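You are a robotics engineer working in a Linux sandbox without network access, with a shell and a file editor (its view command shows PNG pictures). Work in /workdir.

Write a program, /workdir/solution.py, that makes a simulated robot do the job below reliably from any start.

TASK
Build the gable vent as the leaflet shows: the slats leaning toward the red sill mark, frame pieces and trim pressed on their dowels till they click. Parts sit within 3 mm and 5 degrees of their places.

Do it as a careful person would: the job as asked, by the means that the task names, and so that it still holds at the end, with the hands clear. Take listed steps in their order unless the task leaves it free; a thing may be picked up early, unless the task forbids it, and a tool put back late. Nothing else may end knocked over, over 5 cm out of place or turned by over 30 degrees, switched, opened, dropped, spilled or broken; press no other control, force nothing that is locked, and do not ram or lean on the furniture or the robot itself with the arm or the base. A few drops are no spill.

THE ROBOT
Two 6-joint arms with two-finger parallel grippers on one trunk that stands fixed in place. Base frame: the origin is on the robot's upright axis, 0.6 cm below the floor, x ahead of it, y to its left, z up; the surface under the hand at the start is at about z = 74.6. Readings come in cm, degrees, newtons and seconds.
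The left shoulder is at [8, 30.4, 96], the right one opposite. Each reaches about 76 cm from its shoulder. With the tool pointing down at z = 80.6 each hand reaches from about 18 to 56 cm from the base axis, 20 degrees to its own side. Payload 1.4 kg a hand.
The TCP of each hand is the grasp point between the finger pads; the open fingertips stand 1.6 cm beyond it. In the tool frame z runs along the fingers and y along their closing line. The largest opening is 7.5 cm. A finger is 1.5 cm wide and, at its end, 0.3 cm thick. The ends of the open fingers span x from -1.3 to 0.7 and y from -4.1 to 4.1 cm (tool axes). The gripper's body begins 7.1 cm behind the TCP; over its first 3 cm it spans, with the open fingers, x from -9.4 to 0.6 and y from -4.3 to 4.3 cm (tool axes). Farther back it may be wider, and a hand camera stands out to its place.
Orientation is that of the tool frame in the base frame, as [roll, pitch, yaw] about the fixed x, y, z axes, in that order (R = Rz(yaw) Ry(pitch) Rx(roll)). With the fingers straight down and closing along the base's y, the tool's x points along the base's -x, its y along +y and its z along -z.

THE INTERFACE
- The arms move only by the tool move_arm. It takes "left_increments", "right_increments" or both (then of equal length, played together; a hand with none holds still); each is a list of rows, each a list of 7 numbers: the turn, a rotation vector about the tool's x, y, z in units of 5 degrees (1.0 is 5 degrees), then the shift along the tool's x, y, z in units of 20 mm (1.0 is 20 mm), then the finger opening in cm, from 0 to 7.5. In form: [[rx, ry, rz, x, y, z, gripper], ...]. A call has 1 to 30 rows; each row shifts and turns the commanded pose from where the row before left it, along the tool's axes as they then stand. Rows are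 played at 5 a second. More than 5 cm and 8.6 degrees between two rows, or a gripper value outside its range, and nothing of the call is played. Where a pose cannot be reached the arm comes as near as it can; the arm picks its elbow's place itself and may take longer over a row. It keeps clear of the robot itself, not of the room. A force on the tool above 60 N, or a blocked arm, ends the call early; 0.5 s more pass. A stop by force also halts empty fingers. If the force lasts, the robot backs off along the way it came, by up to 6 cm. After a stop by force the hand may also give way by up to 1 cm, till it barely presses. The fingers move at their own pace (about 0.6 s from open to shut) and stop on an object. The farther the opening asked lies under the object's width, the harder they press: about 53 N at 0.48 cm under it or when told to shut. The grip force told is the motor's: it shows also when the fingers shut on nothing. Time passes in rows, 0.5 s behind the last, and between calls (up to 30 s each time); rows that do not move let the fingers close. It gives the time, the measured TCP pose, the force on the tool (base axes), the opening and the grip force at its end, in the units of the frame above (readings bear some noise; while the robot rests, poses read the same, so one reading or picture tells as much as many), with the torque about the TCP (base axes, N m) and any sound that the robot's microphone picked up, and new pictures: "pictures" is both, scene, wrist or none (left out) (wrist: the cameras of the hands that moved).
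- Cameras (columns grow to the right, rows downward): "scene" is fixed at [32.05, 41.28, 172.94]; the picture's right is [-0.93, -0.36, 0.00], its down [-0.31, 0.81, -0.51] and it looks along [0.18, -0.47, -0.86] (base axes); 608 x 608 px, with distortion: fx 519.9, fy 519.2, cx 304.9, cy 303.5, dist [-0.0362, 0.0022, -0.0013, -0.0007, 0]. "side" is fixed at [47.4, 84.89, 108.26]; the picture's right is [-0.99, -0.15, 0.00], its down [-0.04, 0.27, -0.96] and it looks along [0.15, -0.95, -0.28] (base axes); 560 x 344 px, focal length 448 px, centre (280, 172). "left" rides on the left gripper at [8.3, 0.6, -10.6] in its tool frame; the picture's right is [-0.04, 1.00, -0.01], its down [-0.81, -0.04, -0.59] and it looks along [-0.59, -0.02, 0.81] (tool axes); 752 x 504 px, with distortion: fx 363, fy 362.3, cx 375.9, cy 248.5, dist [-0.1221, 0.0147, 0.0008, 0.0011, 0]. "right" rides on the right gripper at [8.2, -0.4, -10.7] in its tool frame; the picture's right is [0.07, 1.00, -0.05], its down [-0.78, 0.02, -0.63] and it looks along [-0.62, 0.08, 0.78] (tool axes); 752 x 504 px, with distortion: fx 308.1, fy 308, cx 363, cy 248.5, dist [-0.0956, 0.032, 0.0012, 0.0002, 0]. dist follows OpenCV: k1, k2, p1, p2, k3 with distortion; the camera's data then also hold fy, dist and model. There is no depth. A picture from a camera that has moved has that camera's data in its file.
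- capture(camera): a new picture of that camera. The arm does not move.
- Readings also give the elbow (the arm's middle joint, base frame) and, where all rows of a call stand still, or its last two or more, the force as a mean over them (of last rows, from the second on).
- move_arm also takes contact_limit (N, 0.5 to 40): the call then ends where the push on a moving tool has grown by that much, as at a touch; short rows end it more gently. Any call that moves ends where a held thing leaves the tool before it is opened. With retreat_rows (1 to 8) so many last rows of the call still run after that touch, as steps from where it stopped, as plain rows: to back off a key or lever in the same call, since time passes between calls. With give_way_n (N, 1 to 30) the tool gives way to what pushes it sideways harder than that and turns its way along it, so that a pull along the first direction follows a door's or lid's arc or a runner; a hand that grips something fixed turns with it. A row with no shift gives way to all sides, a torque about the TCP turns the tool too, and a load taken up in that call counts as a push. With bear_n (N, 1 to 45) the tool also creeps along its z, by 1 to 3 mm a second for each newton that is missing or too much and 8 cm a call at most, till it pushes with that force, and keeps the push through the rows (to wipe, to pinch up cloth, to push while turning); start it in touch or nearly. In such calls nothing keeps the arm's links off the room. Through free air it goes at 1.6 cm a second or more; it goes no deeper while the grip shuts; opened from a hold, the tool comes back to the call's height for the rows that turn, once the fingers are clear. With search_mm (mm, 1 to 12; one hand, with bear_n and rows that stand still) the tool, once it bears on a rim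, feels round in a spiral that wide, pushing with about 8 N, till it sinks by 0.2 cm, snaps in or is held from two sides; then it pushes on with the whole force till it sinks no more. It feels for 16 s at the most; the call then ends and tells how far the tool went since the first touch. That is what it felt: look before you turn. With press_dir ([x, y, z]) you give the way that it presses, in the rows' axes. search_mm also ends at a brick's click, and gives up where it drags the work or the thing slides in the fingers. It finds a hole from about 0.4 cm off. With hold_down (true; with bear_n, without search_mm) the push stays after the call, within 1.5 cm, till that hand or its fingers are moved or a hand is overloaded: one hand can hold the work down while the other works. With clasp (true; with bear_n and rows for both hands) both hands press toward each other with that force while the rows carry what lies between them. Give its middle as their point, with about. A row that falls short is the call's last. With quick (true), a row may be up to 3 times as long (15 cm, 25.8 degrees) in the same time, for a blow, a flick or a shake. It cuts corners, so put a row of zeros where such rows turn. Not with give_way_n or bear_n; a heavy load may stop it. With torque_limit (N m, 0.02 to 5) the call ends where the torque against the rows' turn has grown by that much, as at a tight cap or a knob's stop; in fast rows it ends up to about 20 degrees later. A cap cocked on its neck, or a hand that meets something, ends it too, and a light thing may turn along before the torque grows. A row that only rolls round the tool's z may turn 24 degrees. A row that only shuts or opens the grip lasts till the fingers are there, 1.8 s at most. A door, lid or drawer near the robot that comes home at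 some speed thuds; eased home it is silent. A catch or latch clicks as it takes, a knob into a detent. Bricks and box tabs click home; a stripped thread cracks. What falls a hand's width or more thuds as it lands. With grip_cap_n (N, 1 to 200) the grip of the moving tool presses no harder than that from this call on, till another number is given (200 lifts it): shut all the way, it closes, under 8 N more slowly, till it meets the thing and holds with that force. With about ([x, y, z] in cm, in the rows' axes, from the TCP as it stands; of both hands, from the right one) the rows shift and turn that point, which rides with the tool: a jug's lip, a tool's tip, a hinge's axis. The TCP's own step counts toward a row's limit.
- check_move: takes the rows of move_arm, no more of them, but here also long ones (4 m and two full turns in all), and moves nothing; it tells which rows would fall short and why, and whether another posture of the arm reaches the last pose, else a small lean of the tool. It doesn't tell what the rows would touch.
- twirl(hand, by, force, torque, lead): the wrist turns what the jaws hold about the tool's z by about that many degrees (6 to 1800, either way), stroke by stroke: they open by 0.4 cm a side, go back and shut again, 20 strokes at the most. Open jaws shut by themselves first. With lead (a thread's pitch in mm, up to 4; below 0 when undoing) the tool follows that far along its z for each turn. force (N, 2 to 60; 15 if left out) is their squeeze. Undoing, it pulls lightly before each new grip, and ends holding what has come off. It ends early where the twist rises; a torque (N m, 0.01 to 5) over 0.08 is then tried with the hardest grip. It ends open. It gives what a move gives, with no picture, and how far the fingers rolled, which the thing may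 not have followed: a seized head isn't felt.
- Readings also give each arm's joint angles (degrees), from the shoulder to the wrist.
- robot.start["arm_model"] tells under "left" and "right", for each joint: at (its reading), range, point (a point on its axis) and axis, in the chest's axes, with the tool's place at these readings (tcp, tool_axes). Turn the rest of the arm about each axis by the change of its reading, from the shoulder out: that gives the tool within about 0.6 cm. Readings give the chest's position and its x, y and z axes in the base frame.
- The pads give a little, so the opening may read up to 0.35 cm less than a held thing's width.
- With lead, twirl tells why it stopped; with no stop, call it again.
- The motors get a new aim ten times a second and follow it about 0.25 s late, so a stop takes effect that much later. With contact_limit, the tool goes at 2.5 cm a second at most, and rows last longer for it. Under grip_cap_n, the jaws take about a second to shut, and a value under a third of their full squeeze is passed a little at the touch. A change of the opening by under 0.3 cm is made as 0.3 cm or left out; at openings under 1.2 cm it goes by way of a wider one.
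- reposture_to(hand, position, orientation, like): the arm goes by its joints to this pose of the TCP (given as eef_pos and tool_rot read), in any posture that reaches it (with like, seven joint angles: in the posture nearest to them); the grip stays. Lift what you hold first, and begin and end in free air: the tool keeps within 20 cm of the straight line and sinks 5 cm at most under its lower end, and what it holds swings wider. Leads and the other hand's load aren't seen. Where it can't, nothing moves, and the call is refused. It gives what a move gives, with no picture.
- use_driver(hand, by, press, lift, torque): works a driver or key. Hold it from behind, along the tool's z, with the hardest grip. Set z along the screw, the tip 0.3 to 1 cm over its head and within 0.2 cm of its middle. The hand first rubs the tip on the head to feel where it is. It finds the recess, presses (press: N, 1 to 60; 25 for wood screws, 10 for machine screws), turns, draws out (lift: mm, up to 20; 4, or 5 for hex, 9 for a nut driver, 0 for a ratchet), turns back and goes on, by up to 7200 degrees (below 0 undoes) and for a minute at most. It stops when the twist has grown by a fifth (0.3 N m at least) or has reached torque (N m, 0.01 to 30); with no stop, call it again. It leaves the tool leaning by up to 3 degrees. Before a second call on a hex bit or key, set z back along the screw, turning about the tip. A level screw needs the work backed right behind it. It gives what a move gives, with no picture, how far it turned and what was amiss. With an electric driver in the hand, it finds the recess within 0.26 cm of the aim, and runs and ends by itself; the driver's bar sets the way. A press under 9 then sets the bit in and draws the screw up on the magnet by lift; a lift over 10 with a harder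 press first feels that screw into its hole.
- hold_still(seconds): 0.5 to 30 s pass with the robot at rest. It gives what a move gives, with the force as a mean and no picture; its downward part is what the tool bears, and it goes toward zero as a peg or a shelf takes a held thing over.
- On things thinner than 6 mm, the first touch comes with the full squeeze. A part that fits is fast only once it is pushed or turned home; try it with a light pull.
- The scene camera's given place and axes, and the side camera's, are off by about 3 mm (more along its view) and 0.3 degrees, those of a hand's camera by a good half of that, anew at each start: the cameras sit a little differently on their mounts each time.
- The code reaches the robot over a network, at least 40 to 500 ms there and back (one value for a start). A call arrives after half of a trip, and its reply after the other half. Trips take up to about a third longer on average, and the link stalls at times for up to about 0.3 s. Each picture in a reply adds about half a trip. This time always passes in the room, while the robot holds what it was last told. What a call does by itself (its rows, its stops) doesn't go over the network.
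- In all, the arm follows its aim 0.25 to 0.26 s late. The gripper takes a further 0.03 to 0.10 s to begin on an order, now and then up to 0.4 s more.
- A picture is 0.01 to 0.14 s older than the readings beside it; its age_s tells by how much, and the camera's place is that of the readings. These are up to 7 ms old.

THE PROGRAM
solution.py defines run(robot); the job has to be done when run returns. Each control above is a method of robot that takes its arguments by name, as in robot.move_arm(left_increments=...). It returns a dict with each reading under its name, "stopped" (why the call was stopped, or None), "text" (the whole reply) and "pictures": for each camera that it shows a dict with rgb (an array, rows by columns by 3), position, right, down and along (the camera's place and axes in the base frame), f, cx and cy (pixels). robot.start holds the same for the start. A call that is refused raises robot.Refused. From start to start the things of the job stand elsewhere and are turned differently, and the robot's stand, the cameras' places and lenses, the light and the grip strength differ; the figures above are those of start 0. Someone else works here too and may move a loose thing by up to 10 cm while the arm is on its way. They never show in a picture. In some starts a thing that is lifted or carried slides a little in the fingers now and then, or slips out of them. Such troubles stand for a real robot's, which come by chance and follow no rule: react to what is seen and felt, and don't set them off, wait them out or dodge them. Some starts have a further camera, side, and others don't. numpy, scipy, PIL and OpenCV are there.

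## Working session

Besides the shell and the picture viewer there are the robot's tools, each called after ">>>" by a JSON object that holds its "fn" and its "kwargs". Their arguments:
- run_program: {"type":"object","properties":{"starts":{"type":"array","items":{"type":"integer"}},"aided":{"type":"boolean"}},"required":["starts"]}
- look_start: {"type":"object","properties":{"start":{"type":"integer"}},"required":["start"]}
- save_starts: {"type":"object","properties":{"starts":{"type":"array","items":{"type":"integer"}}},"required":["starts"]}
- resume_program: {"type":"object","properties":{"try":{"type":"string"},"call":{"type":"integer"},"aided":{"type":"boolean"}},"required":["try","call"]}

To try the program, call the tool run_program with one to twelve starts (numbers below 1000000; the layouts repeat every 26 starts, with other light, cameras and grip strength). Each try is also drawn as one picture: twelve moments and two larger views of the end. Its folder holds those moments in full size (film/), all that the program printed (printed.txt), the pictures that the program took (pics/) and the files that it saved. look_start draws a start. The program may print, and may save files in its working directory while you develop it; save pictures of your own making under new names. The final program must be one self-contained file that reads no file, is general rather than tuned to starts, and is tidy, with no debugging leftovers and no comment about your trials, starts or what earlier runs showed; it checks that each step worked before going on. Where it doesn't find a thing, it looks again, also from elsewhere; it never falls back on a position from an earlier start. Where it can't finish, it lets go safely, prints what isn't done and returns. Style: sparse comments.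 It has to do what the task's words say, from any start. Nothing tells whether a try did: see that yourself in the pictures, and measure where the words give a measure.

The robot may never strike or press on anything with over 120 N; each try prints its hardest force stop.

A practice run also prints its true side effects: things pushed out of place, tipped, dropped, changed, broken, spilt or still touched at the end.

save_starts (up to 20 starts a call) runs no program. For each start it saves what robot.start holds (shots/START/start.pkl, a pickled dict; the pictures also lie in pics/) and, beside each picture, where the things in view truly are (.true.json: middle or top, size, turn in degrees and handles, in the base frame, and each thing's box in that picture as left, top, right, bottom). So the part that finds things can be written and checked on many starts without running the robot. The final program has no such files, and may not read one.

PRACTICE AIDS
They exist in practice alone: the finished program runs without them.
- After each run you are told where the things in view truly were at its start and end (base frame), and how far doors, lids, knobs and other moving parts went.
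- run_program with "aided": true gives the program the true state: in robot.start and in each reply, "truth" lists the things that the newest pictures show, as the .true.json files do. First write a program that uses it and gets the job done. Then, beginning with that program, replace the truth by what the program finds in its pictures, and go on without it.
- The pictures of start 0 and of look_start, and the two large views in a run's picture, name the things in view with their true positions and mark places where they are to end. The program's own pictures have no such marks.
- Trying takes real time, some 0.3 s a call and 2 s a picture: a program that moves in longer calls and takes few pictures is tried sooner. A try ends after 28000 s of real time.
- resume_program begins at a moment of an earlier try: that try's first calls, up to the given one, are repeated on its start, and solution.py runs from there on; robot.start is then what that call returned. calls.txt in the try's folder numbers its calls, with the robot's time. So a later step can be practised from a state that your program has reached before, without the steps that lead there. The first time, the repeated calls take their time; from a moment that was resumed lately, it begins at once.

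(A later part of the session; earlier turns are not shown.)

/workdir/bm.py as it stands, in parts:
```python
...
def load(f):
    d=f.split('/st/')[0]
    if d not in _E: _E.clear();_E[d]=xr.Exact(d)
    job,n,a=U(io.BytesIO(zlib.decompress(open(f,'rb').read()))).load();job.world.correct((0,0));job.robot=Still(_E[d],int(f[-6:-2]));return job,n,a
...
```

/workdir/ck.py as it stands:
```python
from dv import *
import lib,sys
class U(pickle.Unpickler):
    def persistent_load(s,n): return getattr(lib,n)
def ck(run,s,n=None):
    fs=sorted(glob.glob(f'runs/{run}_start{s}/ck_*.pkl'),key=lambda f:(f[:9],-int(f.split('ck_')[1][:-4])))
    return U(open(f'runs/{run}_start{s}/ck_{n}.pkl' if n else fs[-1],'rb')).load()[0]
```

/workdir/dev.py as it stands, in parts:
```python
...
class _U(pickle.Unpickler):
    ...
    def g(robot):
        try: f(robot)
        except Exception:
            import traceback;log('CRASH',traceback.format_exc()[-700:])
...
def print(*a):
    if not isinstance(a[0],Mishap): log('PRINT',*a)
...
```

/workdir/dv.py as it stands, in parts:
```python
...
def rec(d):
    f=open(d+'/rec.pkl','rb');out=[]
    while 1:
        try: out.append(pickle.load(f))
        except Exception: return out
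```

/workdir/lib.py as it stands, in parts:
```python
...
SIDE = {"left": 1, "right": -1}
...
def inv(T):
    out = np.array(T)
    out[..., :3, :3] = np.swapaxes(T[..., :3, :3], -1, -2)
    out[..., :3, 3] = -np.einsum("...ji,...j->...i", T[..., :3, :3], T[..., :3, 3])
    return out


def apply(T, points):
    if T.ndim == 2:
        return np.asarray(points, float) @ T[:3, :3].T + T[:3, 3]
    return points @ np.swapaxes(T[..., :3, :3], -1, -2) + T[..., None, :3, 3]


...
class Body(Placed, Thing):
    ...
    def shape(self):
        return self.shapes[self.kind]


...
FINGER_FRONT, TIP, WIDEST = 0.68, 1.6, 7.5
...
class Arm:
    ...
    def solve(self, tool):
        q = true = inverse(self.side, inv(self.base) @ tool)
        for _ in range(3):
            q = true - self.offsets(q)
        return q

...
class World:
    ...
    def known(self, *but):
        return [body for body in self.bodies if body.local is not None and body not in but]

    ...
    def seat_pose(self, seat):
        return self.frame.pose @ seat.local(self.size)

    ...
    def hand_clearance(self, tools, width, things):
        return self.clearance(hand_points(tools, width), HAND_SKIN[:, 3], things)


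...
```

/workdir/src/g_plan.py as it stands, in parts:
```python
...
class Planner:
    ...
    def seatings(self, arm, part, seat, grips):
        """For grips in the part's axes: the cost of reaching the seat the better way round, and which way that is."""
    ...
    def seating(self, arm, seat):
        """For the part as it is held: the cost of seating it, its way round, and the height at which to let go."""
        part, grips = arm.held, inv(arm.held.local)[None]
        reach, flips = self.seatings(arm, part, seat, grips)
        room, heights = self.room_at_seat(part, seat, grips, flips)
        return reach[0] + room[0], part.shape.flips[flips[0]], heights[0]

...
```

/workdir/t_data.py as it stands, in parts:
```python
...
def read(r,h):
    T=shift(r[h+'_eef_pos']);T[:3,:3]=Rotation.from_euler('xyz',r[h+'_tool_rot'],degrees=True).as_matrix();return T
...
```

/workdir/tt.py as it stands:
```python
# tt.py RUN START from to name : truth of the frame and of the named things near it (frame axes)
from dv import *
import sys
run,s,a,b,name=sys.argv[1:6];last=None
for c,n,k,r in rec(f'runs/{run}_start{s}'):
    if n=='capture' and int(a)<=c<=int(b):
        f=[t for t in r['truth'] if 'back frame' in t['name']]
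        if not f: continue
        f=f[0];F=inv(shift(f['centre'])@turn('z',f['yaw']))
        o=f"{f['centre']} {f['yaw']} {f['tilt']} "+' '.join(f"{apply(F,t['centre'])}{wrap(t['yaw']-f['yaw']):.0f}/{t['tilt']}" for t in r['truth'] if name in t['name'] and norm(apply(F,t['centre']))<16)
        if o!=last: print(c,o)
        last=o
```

View /workdir/v/m.png

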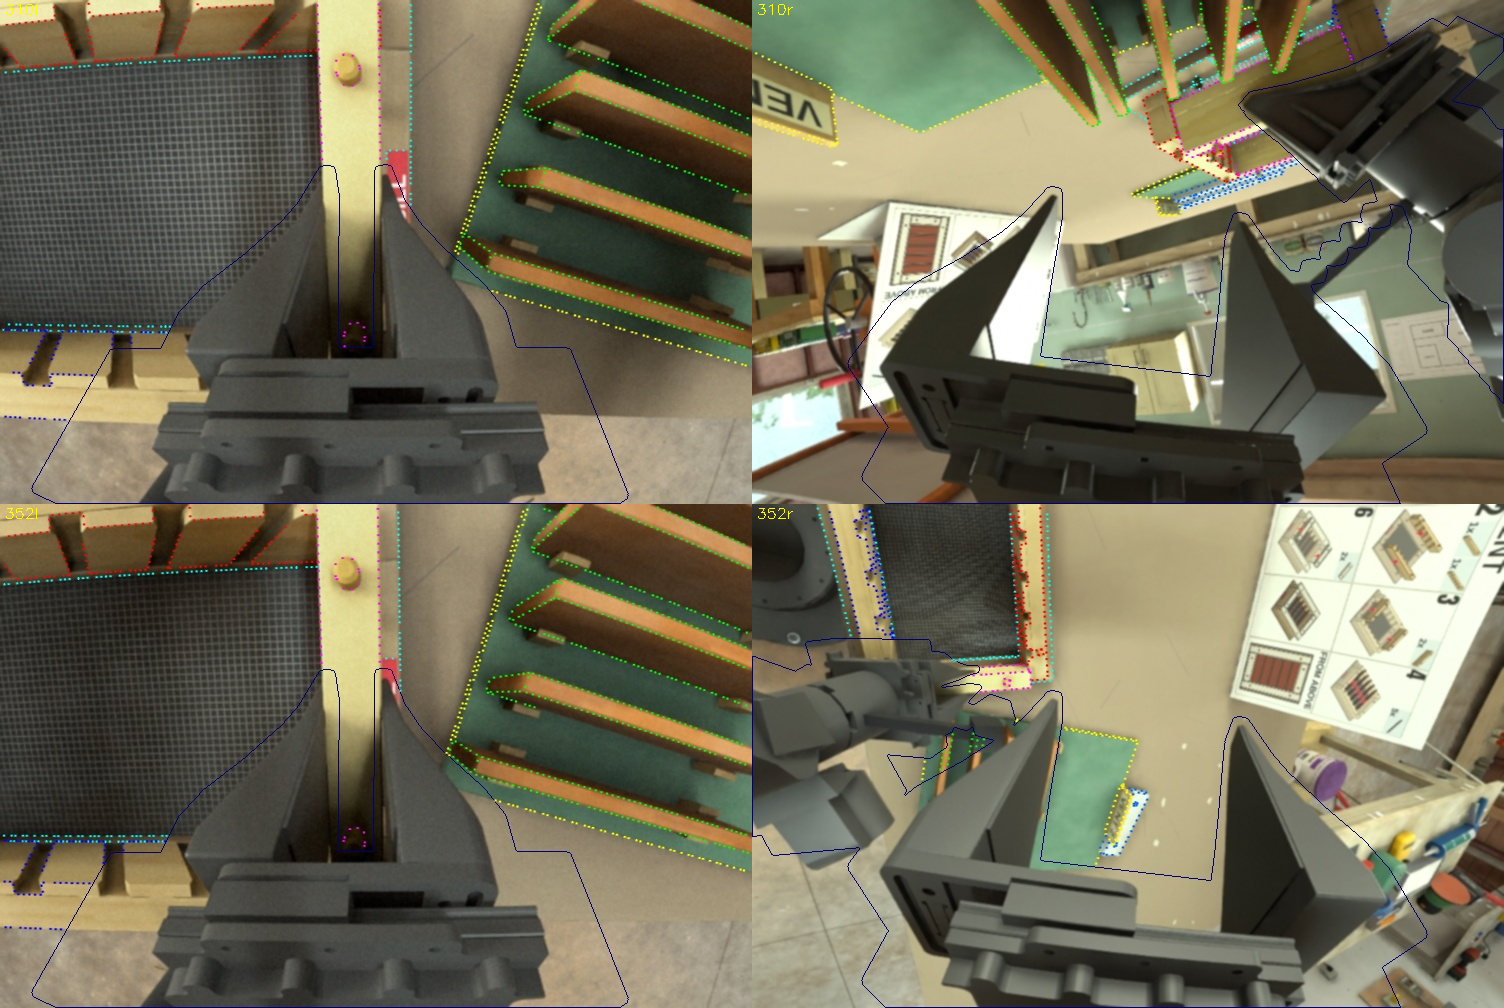

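```bash
cd /workdir && python3 tt.py 029 27 250 404 rail | cut -c1-150; cat > sd.py <<'P'
from ck import *
import zlib,io
def st(run,s,c):
    f=max(x for x in glob.glob(f'runs/{run}_start{s}/st/*.z') if int(x[-6:-2])<=c)
    job,n,a=U(io.BytesIO(zlib.decompress(open(f,'rb').read()))).load();job.planner=lib.Planner(job.world);return job
def why(job):
    w=job.world;arm=[a for a in job.arms.values() if a.held][0];seat=[s for s in job.seats if not s.part][0];p=arm.held;g=inv(p.local)
    c,flip,h=job.planner.seating(arm,seat);T=w.seat_pose(seat)@flip@g;th=w.known(p)
    gaps=w.hand_clearance(T[None],2*p.shape.half[0]+.7,th)[0]
    print(f'cost {c:.1f} reach',job.planner.seatings(arm,p,seat,g[None])[0],'tip',apply(g,[0,0,TIP]),'tilt',np.degrees(np.arccos(-g[2,2])).round(1),[(n,round(x,2)) for n,x in zip(['bounds']+[t.kind for t in th],gaps.tolist()) if x<1.5],'q',arm.solve(T))
P
python3 - <<'P'
from sd import *
for c in (249,256,277,283,307,350): why(st('029',27,c))
for c in (67,80,85): why(st('029',25,c))
for c,n,k,r in rec('runs/029_start27'):
    if n=='move_arm' and (304<=c<=322 or 383<=c<=394): print(c,np.round(r['left_eef_pos'],2),r['left_tool_rot'],r['left_contact_force'],r['left_joint angles'])
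P
```

```text
251 [38.8, -1.2, 75.0] 9.0 0 [ 0.07 11.94  3.  ]-180/0 [  0.24 -11.88  10.1 ]-180/1
258 [38.8, -1.2, 75.0] 9.0 0 [ 0.07 11.94  3.  ]-180/0 [  0.1  -12.17   8.9 ]-180/4
266 [38.8, -1.2, 75.0] 9.0 0 [ 0.07 11.94  3.  ]-180/0 [ -0.12 -12.23   8.2 ]179/3
271 [38.8, -1.2, 75.0] 9.0 0 [ 0.07 11.94  3.  ]-180/0 [  0.24 -11.88   8.8 ]-180/4
279 [38.8, -1.2, 75.0] 9.0 0 [ 0.07 11.94  3.  ]-180/0 [ -0.12 -12.23   7.9 ]179/4
284 [38.8, -1.2, 75.0] 9.0 0 [ 0.07 11.94  3.  ]-180/0 [  0.02 -12.05   8.6 ]-180/4
292 [38.8, -1.2, 75.0] 9.0 0 [ 0.07 11.94  3.  ]-180/0 [ -0.17 -11.92   7.7 ]-180/2
298 [38.8, -1.2, 75.0] 9.0 0 [ 0.07 11.94  3.  ]-180/0 [ -0.07 -11.94   8.6 ]-180/4
309 [38.9, -1.2, 75.0] 9.0 0 [-0.03 11.95  3.  ]-180/0 [ -0.08 -12.04   4.6 ]-180/0
324 [38.9, -1.2, 75.0] 9.0 0 [-0.03 11.95  3.  ]-180/0 [ -0.05 -12.45   4.7 ]-180/1
328 [38.9, -1.2, 75.0] 9.0 0 [-0.03 11.95  3.  ]-180/0 [ -0.05 -12.45   4.6 ]-180/1
336 [38.9, -1.2, 75.0] 9.0 0 [-0.03 11.95  3.  ]-180/0 [ -0.05 -12.45   4.8 ]-180/1
351 [38.9, -1.2, 75.0] 9.0 0 [-0.03 11.95  3.  ]-180/0 [ -0.05 -12.45   4.9 ]-180/2
381 [38.9, -1.2, 75.0] 9.0 0 [-0.03 11.95  3.  ]-180/0 [ -0.03 -12.35   4.9 ]-180/2
389 [38.9, -1.2, 75.0] 9.0 0 [-0.03 11.95  3.  ]-180/0 [ -0.03 -12.35   4.8 ]-180/2
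397 [73.7, 26.0, 75.0] 169.0 0 [-0.09 12.    3.  ]-180/0
cost 4.8 reach [1.86] tip [ 0.06 -0.74 -0.23] tilt 23.8 [('left jamb', 0.1)] q [ -61.34   65.39  -35.27  -37.24   21.86 -109.6 ]
cost 2.4 reach [1.87] tip [ 0.   -0.68  0.1 ] tilt 23.4 [('left jamb', 0.5)] q [ -61.25   64.86  -35.21  -36.91   21.22 -109.64]
cost 4.0 reach [1.75] tip [-0.   -0.7   0.12] tilt 25.7 [('left jamb', 0.13)] q [ -61.86   63.68  -31.75  -40.45   23.44 -109.37]
cost 50.6 reach [1.87] tip [-0.   -0.76  0.21] tilt 30.3 [('left jamb', -0.51)] q [ -62.95   63.15  -28.45  -44.57   27.88 -108.76]
cost 50.8 reach [1.89] tip [-0.01 -0.77  0.19] tilt 30.4 [('left jamb', -0.54)] q [ -62.99   63.04  -28.18  -44.82   27.9  -108.88]
cost 52.0 reach [1.93] tip [-0.03 -0.78  0.17] tilt 31.3 [('left jamb', -0.7)] q [ -63.18   63.15  -27.83  -45.6    28.74 -108.83]
cost 51.5 reach [2.19] tip [-0.    2.72  0.19] tilt 14.9 [('bounds', -0.6)] q [-63.81  30.43  20.63 -63.59  -6.22 -26.18]
cost 51.7 reach [2.25] tip [-0.06  2.84  0.19] tilt 14.7 [('bounds', -0.61)] q [-63.64  30.55  20.34 -63.19  -6.34 -26.35]
cost 51.6 reach [2.23] tip [-0.08  2.82  0.16] tilt 14.7 [('bounds', -0.61)] q [-63.77  30.53  20.44 -63.16  -6.5  -26.18]
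304 [ 40.91 -12.84  84.7 ] [179.0, -25.6, 11.0] [-2.4, 5.5, -0.1] [61.8, 59.2, 0.0, 54.6, 57.1, 114.1, -109.3]
305 [ 40.93 -12.97  83.63] [178.7, -29.1, 10.9] [1.4, -2.6, -0.4] [62.7, 59.2, 0.0, 58.8, 51.7, 117.4, -109.2]
306 [ 40.61 -12.78  80.79] [179.3, -29.4, 10.7] [-0.5, 1.0, 6.3] [63.1, 61.4, 0.0, 61.4, 47.5, 117.9, -108.8]
307 [ 40.64 -12.83  80.88] [179.1, -29.5, 10.9] [-1.6, 4.6, 1.5] [63.1, 61.3, 0.0, 61.4, 47.4, 118.0, -108.8]
311 [ 40.71 -13.07  80.91] [178.7, -29.6, 11.0] [-3.6, 8.0, 1.8] [63.1, 61.7, 0.0, 60.6, 47.5, 118.0, -108.7]
312 [ 40.76 -13.15  80.92] [178.4, -29.5, 11.2] [-0.1, 4.4, 1.8] [63.1, 61.8, 0.0, 60.5, 47.3, 117.8, -108.7]
313 [ 40.8  -13.15  80.89] [178.7, -29.4, 11.2] [-1.1, 5.1, 3.4] [63.0, 62.1, 0.0, 59.8, 48.0, 117.8, -108.7]
314 [ 40.88 -13.12  80.86] [178.6, -29.5, 11.1] [-1.1, -0.6, 5.8] [62.9, 62.0, 0.0, 60.2, 47.5, 117.8, -108.9]
315 [ 40.79 -13.16  80.87] [178.5, -29.5, 11.1] [2.2, -4.3, 6.2] [63.0, 61.9, 0.0, 60.3, 47.3, 117.8, -108.8]
316 [ 40.87 -13.09  80.86] [178.5, -29.5, 11.2] [-0.3, -0.5, 5.7] [62.9, 61.9, 0.0, 60.3, 47.4, 117.8, -108.8]
317 [ 40.82 -13.12  80.84] [178.5, -29.5, 11.2] [-2.2, 3.1, 5.5] [63.0, 61.9, 0.0, 60.3, 47.4, 117.8, -108.8]
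318 [ 40.84 -13.1   80.82] [178.7, -29.4, 11.1] [-2.2, 5.2, 4.6] [63.0, 62.1, 0.0, 60.1, 47.7, 117.8, -108.8]
319 [ 40.78 -13.16  80.8 ] [178.6, -29.4, 11.1] [-2.0, 5.2, 6.6] [63.1, 62.1, 0.0, 60.1, 47.6, 117.8, -108.8]
320 [ 40.81 -13.13  80.8 ] [178.6, -29.4, 11.1] [0.5, 0.1, 6.8] [63.0, 62.0, 0.0, 60.1, 47.6, 117.8, -108.8]
321 [ 40.8  -13.1   80.58] [178.5, -29.2, 11.0] [1.0, -5.7, 17.1] [62.9, 62.0, 0.0, 60.7, 47.0, 117.5, -108.9]
322 [ 40.93 -13.1   80.88] [178.4, -29.6, 11.2] [-1.0, 3.1, 3.9] [62.9, 61.8, 0.0, 60.5, 47.2, 117.8, -108.9]
383 [ 40.91 -12.99  80.89] [178.5, -30.9, 11.4] [0.7, -4.0, 13.0] [63.1, 61.7, 0.0, 61.4, 46.2, 119.1, -108.7]
384 [ 40.91 -12.99  80.87] [178.3, -30.8, 11.4] [0.4, -5.4, 14.4] [63.1, 61.5, 0.0, 61.7, 45.9, 119.1, -108.8]
385 [ 40.91 -12.98  80.87] [177.9, -30.8, 11.6] [1.5, -7.6, 15.5] [63.1, 61.2, 0.0, 62.5, 45.1, 119.0, -108.8]
386 [ 40.68 -12.86  80.4 ] [179.0, -30.3, 11.0] [-1.1, 0.0, 25.3] [63.2, 61.8, 0.0, 61.9, 46.1, 118.7, -108.7]
387 [ 40.93 -12.98  80.87] [178.2, -30.5, 11.5] [-2.0, 4.5, 10.6] [63.0, 61.6, 0.0, 61.5, 46.2, 118.7, -108.7]
391 [ 40.49 -11.58  80.85] [-177.8, -26.4, 11.0] [-2.3, 5.6, -1.1] [62.1, 61.9, 0.0, 58.7, 53.5, 115.9, -107.7]
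392 [39.64 -9.89 81.68] [-171.5, -24.2, 8.4] [-0.5, 2.5, -4.1] [62.0, 61.8, 0.0, 56.1, 62.2, 115.6, -107.7]
393 [39.64 -9.88 81.67] [-171.5, -24.2, 8.4] [-0.8, 2.1, -4.9] [62.0, 61.8, 0.0, 56.1, 62.2, 115.6, -107.7]
394 [ 54.22  24.9  104.11] [170.1, 38.3, 176.1] [10.0, -1.5, 2.4] [10.3, 24.4, 0.0, 66.6, 51.7, 103.8, 5.2]
```

```bash
cd /workdir && ./ov 029 25 2 1 088l 088r; python3 - <<'P'
from sd import *
for c,n,k,r in rec('runs/029_start25'):
    if n=='move_arm' and (84<=c<=89): print(c,list(k),[(np.round(r[s+'_eef_pos'],1),r[s+'_tool_rot'],r[s+'_contact_force'],r[s+'_joint angles']) for s in SIDE])
D=[]
for s in (19,20,22,23,28,34,39,44):
    for f in sorted(glob.glob(f'runs/029_start{s}/st/*.z'))[::2]:
        j=st('029',s,int(f[-6:-2]));D+=[a.droop for a in j.arms.values()]
print(np.percentile(D,(0,1,10,50,90,99,100),axis=0))
for c in (256,277,307,322,350,387): print(st('029',27,c).arms['left'].droop)
P
```

```text
84 ['left_increments'] [(array([22.2, -2.9, 82.7]), [-179.7, 13.5, 89.5], [0.2, 1.6, 0.5], [63.9, 26.1, 0.0, 107.6, 34.2, 83.7, -26.0]), (array([ 32.1, -39.5, 114.6]), [-179.8, 61.4, 160.1], [0.3, 1.0, 0.5], [-20.0, -35.1, 0.0, 109.6, 44.1, 90.1, 0.0])]
85 ['right_increments'] [(array([22.2, -2.9, 82.7]), [-179.7, 13.5, 89.5], [-0.7, 2.5, 0.1], [63.9, 26.1, 0.0, 107.6, 34.2, 83.7, -26.0]), (array([  8.9, -13.3, 104.3]), [149.9, 19.5, 169.8], [1.7, 1.1, 2.2], [84.7, -47.3, 0.0, 123.1, 74.0, 109.3, 84.4])]
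89 ['left_increments'] [(array([22.3, -2.8, 88.4]), [-179.4, 13.6, 89.6], [1.3, -0.9, -3.8], [63.6, 21.1, 0.0, 100.7, 46.3, 83.4, -26.2]), (array([  8.9, -13.3, 104.3]), [149.9, 19.5, 169.8], [1.0, 1.0, 2.6], [84.7, -47.3, 0.0, 123.1, 74.0, 109.3, 84.4])]
[[-0.74 -1.23 -2.02 -1.39 -0.9  -0.85]
 [-0.52 -0.8  -1.38 -0.83 -0.6  -0.65]
 [-0.23 -0.42 -0.61 -0.49 -0.29 -0.32]
 [ 0.01 -0.02 -0.02 -0.06 -0.03 -0.03]
 [ 0.25  0.39  0.45  0.36  0.22  0.21]
 [ 0.68  0.74  1.    0.85  0.52  0.43]
 [ 0.9   1.07  2.02  0.93  0.79  0.71]]
[-0.12 -0.66  0.74 -0.51 -0.03  0.04]
[-0.2   0.09 -0.54  0.46  0.07  0.32]
[-0.24  0.03 -0.1  -0.18  0.08  0.1 ]
[-0.17  1.75  0.84 -0.59 -0.28  0.55]
[ 0.03  4.    1.98 -0.84 -1.53  0.43]
[ 0.1   4.    2.31  0.72 -2.17  2.05]
```

View /workdir/v/m.png

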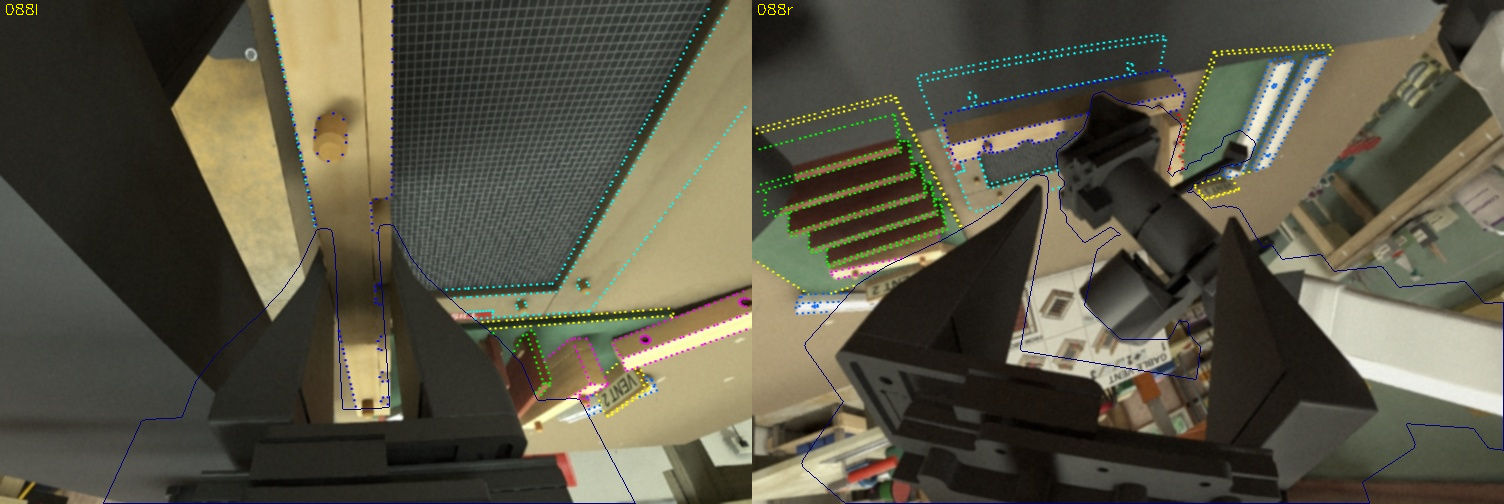

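```bash
cd /workdir && for s in 19 23 34; do grep -B3 "MISHAP" runs/029_start$s/log.txt | cut -c1-190; done; ./ov 029 19 2 1 352r 418r; cp v/m.png v/a.png; ./ov 029 23 2 1 292r 422r; python3 -c "
import cv2,numpy as np
cv2.imwrite('v/m.png',np.vstack([cv2.imread('v/a.png'),cv2.imread('v/m.png')]))"
```

```text
347   close_on slat@[ 36 -29  77] G(r c2.8 [ 0.7 -0.1 -0.9  2.   1.3  0.   0. ])
352    see r sl79/127 sl83/107 fr56/52 SL69/79 
352    see s bo66/127 fr48/81 ra32/41 SL70/24 [ 0.01  0.02 -0.18  0.03 -0.03 -0.01]
352    MISHAP things have moved near the slat
--
413   close_on slat@[ 32 -29  77] G(r c3.4 [-0.7 -0.2 -0.1  1.7  1.   0.   0. ])
418    see r bo63/161 sl81/106 SL77/78 
418    see s bo66/127 fr46/80 ra34/41 SL66/21 [-0.1   0.04 -0.09  0.02 -0.   -0.02]
418    MISHAP things have moved near the slat
288   close_on slat@[ 32 -34  77] G(r c2.9 [-0.1  0.2  0.7  1.9  1.2  0.   0. ])
292    see r sl47/149 sl47/143 sl53/103 sl38/80 sh31/67 sh30/39 SL78/86 
292    see s fr69/53 ra42/32 SL61/10 [ 6.47  1.51  2.33  0.95 -0.4   0.38]
292    MISHAP things have moved near the slat
--
353   close_on slat@[ 43 -35  77] G(r c5.1 [ 0.3 -0.3 -3.5  1.3  0.5  0.   0. ])
358    see r bo56/189 sl5/72 sl3/67 SL82/71 
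358    see s bo31/102 sh33/44 sh24/48 fr58/22 SL0/0 [-4.49 -1.03  2.13 -0.7   0.07  0.3 ]
358    MISHAP things have moved near the slat
--
417   close_on slat@[ 36 -35  77] G(r c3.3 [-0.5 -0.  -0.6  1.7  1.2  0.   0. ])
422    see r sl43/98 bo15/90 fr41/46 SL78/85 
422    see s bo23/107 sh25/56 sh20/48 fr68/36 SL53/17 [-0.67  0.15  0.24 -0.09 -0.04 -0.09]
422    MISHAP things have moved near the slat
--
494   close_on slat@[ 32 -34  77] G(r c3.2 [-0.1  0.2  1.5  1.5  1.3  0.   0. ])
499    see r SL4/86 
499    see s bo73/101 fr69/38 SL7/12 [-0.  0.  0.  0.  0.  0.]
499    MISHAP the slat isn't where it should be
302   close_on slat@[ 28 -33  78] G(r c2.8 [ 1.  -0.4 -0.9  2.2  1.3  0.   0. ])
306    see r bo62/161 sl60/140 sl40/124 sl45/104 sl66/101 SL71/90 
306    see s fr60/45 SL71/18 [-0.17 -0.03 -0.06 -0.03  0.   -0.03]
306    MISHAP things have moved near the slat
--
361   close_on slat@[ 32 -33  78] G(r c2.8 [ 1.  -0.3 -0.5  2.3  1.3  0.   0. ])
367    see r bo62/202 sl57/140 sl40/126 sl37/105 SL68/91 
367    see s fr66/44 SL64/19 [-0.08 -0.02 -0.13 -0.01  0.01 -0.03]
367    MISHAP things have moved near the slat
--
423   close_on slat@[ 36 -33  78] G(r c3.0 [-1.  -0.2 -0.3  1.8  1.2  0.   0. ])
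429    see r bo66/213 sl42/134 sl48/106 SL61/93 
429    see s fr68/46 SL65/19 [ 0.1   0.02 -0.13 -0.01  0.02 -0.04]
429    MISHAP things have moved near the slat
```

View /workdir/v/m.png

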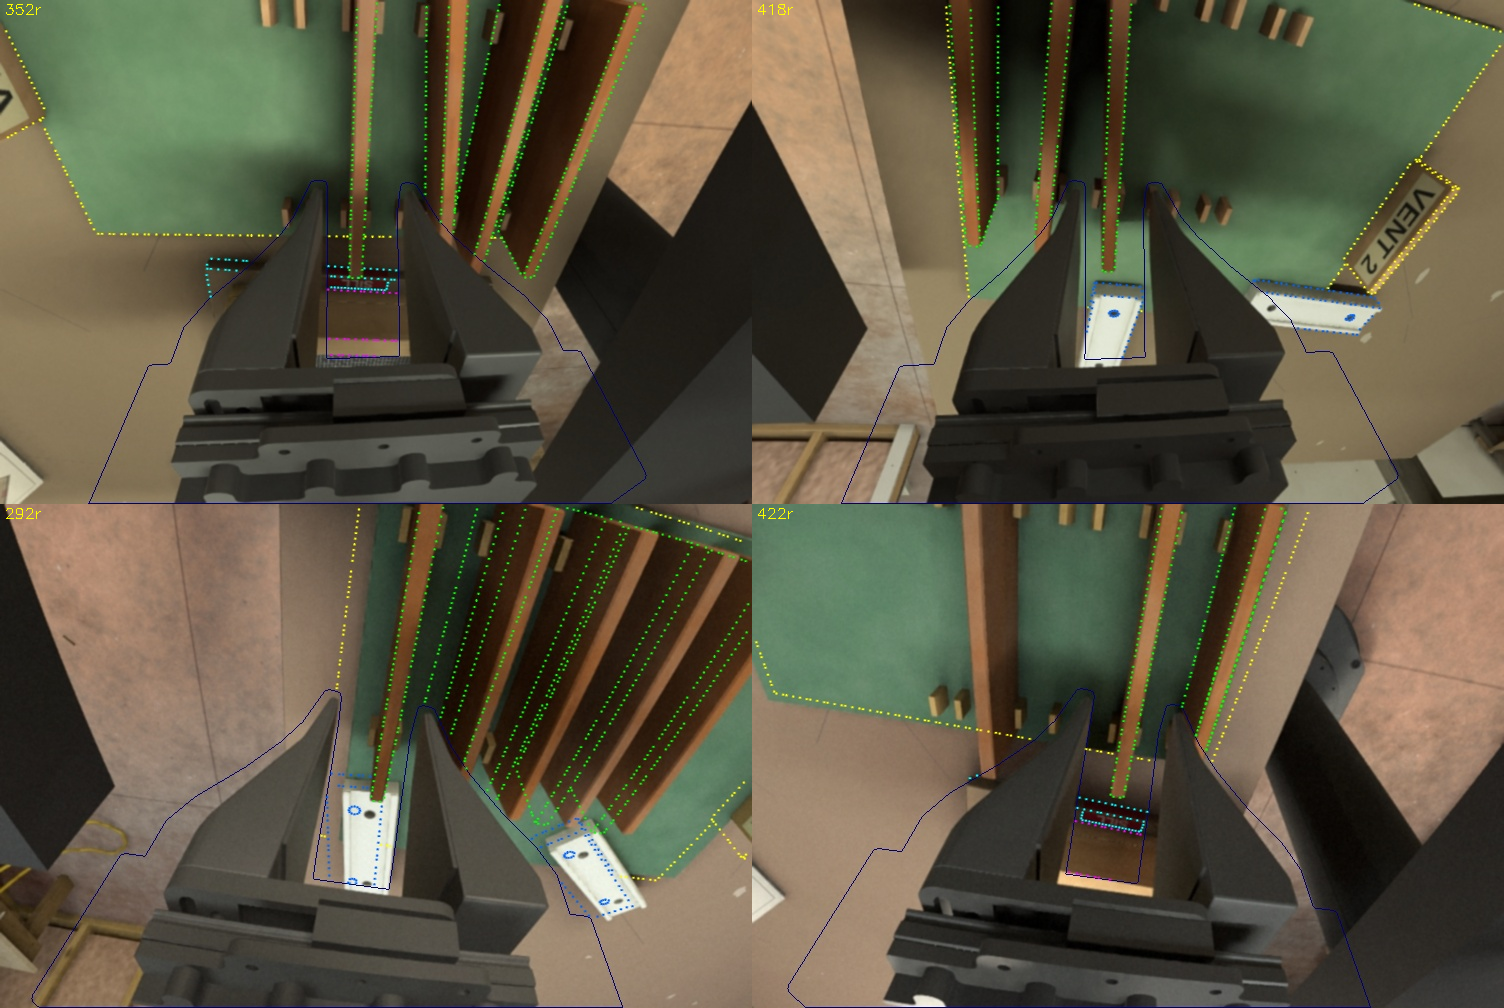

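```bash
cd /workdir && ./ov 029 34 2 1 306r 367r; python3 - <<'P'
from dv import *
last=None
for c,n,k,r in rec('runs/029_start23'):
    if n=='capture':
        b=[(t['centre'],t['yaw']) for t in r['truth'] if t['name']=='slat board']
        if b and b!=last: print(c,b);last=b
P
awk '$1>=205 && $1<=222' runs/029_start23/log.txt | cut -c1-170; cat src/f_finding.py | sed -n 1,229p
```

```text
4 [([44.8, -39.9, 76.1], -95.0)]
217 [([46.1, -40.0, 76.1], -93.0)]
321 [([46.0, -40.0, 76.1], -93.0)]
205  see l fr59/222 ri70/198 le72/134 bo70/115 RA59/143 
205  see r RA0/0 [-0.15 -0.16 -0.1  -0.01 -0.05  0.04]
205 truth ([40.7, 6.2, 77.8], 173.0, 0) ([39.3, -6.0, 74.7], -7.0, 0)
205 CHECKPOINT sill rail
205 fill >sill rail
205  fetch >sill rail
205   close_on rail@[ 57 -37  76] G(r c21.3 [-0.8 -2.7 10.9  1.5  0.6 14.2  0.1])
210    see r sl79/120 fr70/19 RA85/105 
210    see s bo75/107 fr61/68 RA70/43 [ 0.   -0.31 -0.24 -0.06  0.02 -0.  ]
211    settle 0.09/0.13 in 0
213    settle 0.12/0.15 in 1
214   lift R G(r c21.3 [-0.8 -2.7 10.9  1.5  0.6 14.2  0.1])
215  get_ready R >sill rail
218   see r sl43/122 fr72/15 RA86/67 
218   see s fr59/69 RA70/29 [ 0.88  0.57  0.76  0.01 -0.31  0.07]
218   seating 299.2 rel 0.0
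# ---------------------------------------------------------------- finding what has no place yet

WORK_AREA = np.array([(15, -75), (81, 75)])
BEARINGS = 24
FLAT = ("frame", "board")
HALF_TURNS = np.array([np.eye(4), *(turn(axis, 180) for axis in "zxy")])


class Clues:
    """A picture's straight edges, and coarse maps of where an edge has a material on one side."""

    def __init__(self, view):
        self.view, self.material, self.layers, self.unexplained = view, None, None, np.ones_like(view.blocked)
        colour = view.rgb * view.gain @ OPPONENT.T
        colour = np.dstack([np.sqrt(colour[..., 0]) * 16, 128 + colour[..., 1:] * 4e4 / view.light[..., None]])
        finder = cv2.createLineSegmentDetector(cv2.LSD_REFINE_STD, 0.6)
        found = [finder.detect(layer)[0] for layer in cv2.split(np.clip(colour, 0, 255).astype(np.uint8))]
        ends = np.vstack([np.zeros((0, 2, 2)), *(f.reshape(-1, 2, 2) for f in found if f is not None)])
        self.ends = ends[(norm(ends[:, 1] - ends[:, 0]) > 22) & view.free(ends.mean(1))]
        a = np.radians(np.arange(BEARINGS) * 360 / BEARINGS)
        self.ways, self.edges = np.c_[np.cos(a), np.sin(a)].astype(np.float32), []
        gx, gy = (cv2.resize(np.float32(g), None, fx=0.5, fy=0.5, interpolation=cv2.INTER_AREA) for g in view.slopes)
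        xx, xy, yy = ((u * v).sum(-1) for u, v in ((gx, gx), (gx, gy), (gy, gy)))
        for c, s in self.ways[:BEARINGS // 2]:
            across = abs(c * c * xx + 2 * c * s * xy + s * s * yy)
            clear = np.maximum(np.sqrt(across) - 2.5 * np.sqrt(abs(xx + yy - across)) - 1.2 * view.grain, 0)
            self.edges.append(np.uint8(255 * clear / (clear + 0.01 * view.light[::2, ::2])))

    def map(self, material):
        if material != self.material:
            like, layers = np.float32(likeness(material, np.float32(self.view.rgb * self.view.gain))), []
            for way, edges in zip(self.ways, 2 * self.edges):
                inner, outer = (cv2.warpAffine(like, np.c_[2 * np.eye(2), 0.5 + step * way], edges.shape[::-1],
                                               flags=cv2.WARP_INVERSE_MAP | cv2.INTER_LINEAR) for step in (2.5, -4))
                # Lines that are printed on the leaflet have white on both sides.
                layer = cv2.dilate(np.uint8(edges * inner * (1 - 0.7 * outer * (material == "white"))), np.ones((3, 3)))
                layers.append(cv2.blur(layer, (3, 3)))
            self.material, self.layers = material, np.array(layers)
        return self.layers

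    def explain(self, things):
        self.unexplained[:] = 1
        for thing in things:
            for uv in self.view.project(outline(self.view, thing, [t for t in things if t is not thing], 2)[0]):
                cv2.circle(self.unexplained, np.rint(uv).astype(int).tolist(), 3, 0, -1)

    def support(self, material, uv, inward):
        u, v = np.moveaxis(np.clip(uv, 0, self.view.size - 1).astype(int), -1, 0)
        bearing = np.rint(heading(inward) * BEARINGS / 360).astype(int) % BEARINGS
        return self.map(material)[bearing, v // 2, u // 2] * self.unexplained[v, u] / 255

    def rays(self, material):
        """Rays to both ends of the edges that no known thing explains; seen from above, the material is on their right."""
        view, ends = self.view, np.vstack([self.ends, self.ends[:, ::-1]])
        run = ends[:, 1] - ends[:, 0]
        spots = ends[:, :1] + np.linspace(0.1, 0.9, 9)[:, None] * run[:, None]
        like = view.likeness(material, spots + 2.5 * unit(run[:, None, ::-1] * (-1, 1))).mean(1)
        return view.rays(ends[(like > 0.5) & (lookup(self.unexplained, spots).mean(1) > 0.4)])


def at_height(view, rays, height):
    return view.eye + rays * ((height - view.eye[2]) / np.minimum(rays[..., 2], -0.05))[..., None]


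def along_edges(ends, length, step):
    """Poses with y along each edge, at every place where a longer edge of this length could have its middle."""
    run, middle = ends[:, 1] - ends[:, 0], ends.mean(1)
    inside = ((middle[:, :2] > WORK_AREA[0]) & (middle[:, :2] < WORK_AREA[1])).all(1)
    shifts = np.arange(-30, 31) * step
    i, k = np.nonzero((inside & (norm(run) > length / 4))[:, None] & (abs(shifts) < (length - norm(run)[:, None]) / 2 + step))
    poses, y = shift(middle[i] + unit(run[i]) * shifts[k, None]), unit(run[i])
    x = unit(np.cross(y, Z))
    poses[:, :3, :3] = np.stack([x, y, np.cross(x, y)], -1)
    return poses


class Finder:
    def __init__(self, world, views):
        self.world, self.views, self.clues = world, views, [Clues(view) for view in views]

    def level_guesses(self, material, half, heights, attitudes):
        poses = []
        for clues in self.clues:
            rays = clues.rays(material)
            for attitude, height in itertools.product(attitudes, heights):
                w, l, h = abs(attitude[:3, :3] @ half)
                edges = along_edges(at_height(clues.view, rays, self.world.table + height + 2 * h), 2 * l, 0.6)
                poses.append(edges @ shift((w, 0, -h)) @ attitude)
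        return np.concatenate(poses)

    def slanted_guesses(self, material, half):
        heights = self.world.table + grid(*[np.arange(0, 12, 0.4)] * 2)
        lines, merits = [], []

        def merit_of(ends):
            run, merit, seen = ends[:, :, 1] - ends[:, :, 0], 0, 0.5
            for other in (c for c in self.clues if c is not clues):
                uv = other.view.project(ends[:, :, :1] + np.linspace(0.1, 0.9, 5)[:, None] * run[:, :, None])
                side, free = (uv[:, :, -1:] - uv[:, :, :1])[..., ::-1] * (-1, 1), other.view.free(uv)
                merit = merit + np.maximum(*((other.support(material, uv, k * side) * free).mean(-1) for k in (-1, 1)))
                seen = seen + free.mean(-1)
            return merit / seen * np.sqrt(norm(run)) * (norm(run) < 2 * half[1] + 0.5) * (abs(unit(run)[..., 2]) < 0.75)

        for clues in self.clues:
            ends = at_height(clues.view, clues.rays(material)[:, None], heights)
            merit = in_batches(merit_of, ends, 20)
            best = np.argsort(-merit, 1)[:, :3]
            lines += list(np.take_along_axis(ends, best[..., None, None], 1).reshape(-1, 2, 3))
            merits += list(np.take_along_axis(merit, best, 1).ravel())
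        edges = along_edges(np.reshape(lines, (-1, 2, 3))[np.argsort(merits)[-150:]], 2 * half[1], 0.8)
        rolls = turn("y", np.arange(0, 360, 15))[:, None] @ shift(half * [(1, 0, -1), (-1, 0, -1)])
        poses = (edges[:, None] @ rolls.reshape(-1, 4, 4)).reshape(-1, 4, 4)
        return poses[poses[:, 2, 3] - abs(poses[:, 2, :3]) @ half > self.world.table - 0.5][-80000:]

    def rank(self, material, half, poses, things):
        """Orders poses of a box by how well the pictures bear it out."""
        def colour_match(some):
            core, like, seen = apply(some, grid((-0.6, 0.6), (-0.85, -0.3, 0.3, 0.85), [0]) * half), 0, 0.3
            for view in self.views:
                uv = view.project(core)
                like, seen = like + (view.likeness(material, uv) * view.free(uv)).mean(1), seen + view.free(uv).mean(1)
            for thing in things:
                like = like * (box_distance(apply(inv(thing.pose), core), thing.shape.boxes[:1]).min(1) > -0.1)
            return like / seen

        def edge_match(some):
            met, total = 0, 60
            for clues, k, (s, t) in itertools.product(self.clues, range(3), grid((-1, 1), (-1, 1))):
                view, (along, u, v) = clues.view, np.roll(np.eye(3), -k, 0) * [[1], [s], [t]]
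                count = int(half[k] / 1.2) + 1
                spots = (u + v + (np.arange(count)[:, None] * 2 + 1 - count) / count * along) * half
                uv = view.project(apply(some, np.vstack([spots, (u + v - along) * half, (u + v + along) * half, 0 * Z])))
                run = uv[:, -2] - uv[:, -3]
                inward = run[:, ::-1] * (-1, 1)
                inward *= np.sign((inward * (uv[:, -1] - uv[:, 0])).sum(1, keepdims=True))
                eye = apply(inv(some), view.eye[None])[:, 0] - spots[0]
                weight = (np.maximum(eye @ u, eye @ v) > 0) * np.minimum(norm(run), 300) ** 0.7 / count
                weight = view.free(uv[:, :-3]) * weight[:, None]
                met = met + (weight * clues.support(material, uv[:, :-3], inward[:, None])).sum(1)
                total = total + weight.sum(1)
            return met / total

        like = in_batches(colour_match, poses, 5000)
        index = np.argsort(-like)[:min((like > 0.2).sum(), 40000)]
        return poses[index[np.argsort(-in_batches(edge_match, poses[index], 5000) * np.sqrt(like[index]))]]

    def guesses(self, kind, slanted):
        """Distinct likely poses, the best first."""
        world, shape = self.world, self.world.shapes[kind]
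        material, half, top, things = shape.material, shape.half, 0, [b.at(b.pose) for b in world.known()]
        for clues in self.clues:
            clues.explain(things)
        if kind == "frame":
            material, half, top = "screen", np.array([*WINDOW, 0.01]) * world.size, shape.half[2]
        if kind in FLAT:
            poses = self.level_guesses(material, half, [2 * top], turn("z", (0, 90)))
        elif slanted:
            poses = self.slanted_guesses(material, half)
        else:
            poses = self.level_guesses(material, half, (0, 2 * BOARD[2] * world.size), turn("y", (0, 90)))
        poses = self.rank(material, half, poses, things) @ shift(-top * Z)
        for distance in [0.9] * 3 + [6] * 7:
            if len(poses):
                yield poses[0]
                off = abs(apply(inv(poses[0]) @ poses, CORNERS * half)) - half
                poses = poses[abs(off).max((1, 2)) > distance]

    def judge(self, thing, looseness, **options):
        """Fits a guess; gives the evidence for it, its grade from 0 to 1, and the thing."""
        world, others = self.world, [b.at(b.pose) for b in self.world.known()]
        size_error = 0.6 * norm(world.belief.root(world.rows[:1])[0])
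        errors = (0.05, 0.05, 1.5, 0.4, 0.4, 0.03, size_error) if thing.kind in FLAT else (2, 2, 1.5, 0.3, 0.3, 0.25)
        fit = Fit(self.views, [thing], others, looseness * np.diag(errors), **options)
        thing, grade = Thing(thing.kind, thing.shape.scaled(1 + fit.growth), fit.pose), fit.quality
        for material, points, enough in thing.shape.patches:
            points = apply(thing.pose, points * thing.shape.half)
            like = np.concatenate([v.likeness(material, v.project(points))[v.sees(points, others)] for v in self.views])
            grade *= min((like.sum() + enough) / (len(like) + 1.5) / enough, 1)
        inner = apply(thing.pose, np.vstack([thing.shape.hull, thing.shape.hull * (0.3, 1, 0.3)]))
        overlap = -world.clearance(inner[None], 0, others)[0, 1:].min(initial=inner[:, 2].min() - world.table)
        grade *= ramp(overlap, 0.75, 0.25)
        return (grade - 0.3) * fit.count, grade, thing

    def best_way_round(self, kinds, thing):
        options, upright = [], 0.3 if self.world.edge is None else 0.08  # parts are laid out upright, but fall any way
        for kind in kinds:
            shape = thing.shape if kind == thing.kind else self.world.shapes[kind]
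            for pose in thing.pose @ (HALF_TURNS[:2] if kind in FLAT else HALF_TURNS[::len(shape.flips)]):
                evidence, grade, turned = self.judge(Thing(kind, shape, pose), 0.6, draws=400, spacing=4)
                options.append((evidence + upright * abs(evidence) * pose[2, 2], grade, turned))
        return max(options, key=lambda o: o[0])[1:]

    def find(self, kinds, least, slanted=False):
        """Gives places to the missing bodies of these kinds, which share one outline; tells whether it found any."""
        world, found = self.world, False
        while missing := [b for b in world.bodies if b.kind in kinds and b.local is None]:
            poses = [p for odd in {False, slanted} for p in self.guesses(kinds[0], odd)]
            options = [self.judge(missing[0].at(pose), 1, draws=600, spacing=9) for pose in poses]
            options = sorted(options, key=lambda o: -o[1] * np.sqrt(max(o[0], 1)))[:2]
            options = [self.best_way_round({b.kind for b in missing}, thing) for _, _, thing in options]
            grade, thing = max(options, key=lambda o: o[0], default=(0, None))
            if grade < least:
                break
            body, found = next(b for b in missing if b.kind == thing.kind), True
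            world.correct((world.size * (thing.shape.half[1] / body.shape.half[1] - 1), 0))
            body.put(max(thing.pose @ body.shape.flips, key=lambda T: T[2, 2]), 1, 0.7 if len(self.views) == 1 else 0.15)
            body.grade = grade
            body.right_way_up = max(body.pose[2, 2], 0)
            if body.kind in FLAT:
                world.lay_flat(body)
        return found

    def table_edge(self):
        """The table's near edge: its inward normal and its distance from the robot."""
        angle, distance = grid(np.radians(np.arange(-25, 25, 0.3)), np.arange(12, 42, 0.3)).T
        lines = np.c_[np.cos(angle), np.sin(angle), distance]
        inland = np.min([lines @ (*b.middle[:2], -1) for b in self.world.known(*self.world.parts)], 0)
        lines = lines[inland >= min(10, inland.max())]
        normals = lines[:, None] * (1, 1, 0)
        points = normals * lines[:, None, 2:] + np.cross(Z, normals) * np.arange(-60, 61, 4)[:, None] + self.world.table * Z
        met, total = 0, 15
        for clues in self.clues:
            uv = clues.view.project(points)
            free = clues.view.free(uv)
            met = met + (clues.support("any", uv, np.gradient(uv, axis=1)[..., ::-1] * (-1, 1)) * free).sum(1)
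            total = total + free.sum(1)
        return lines[np.argmax(met / total)]
```

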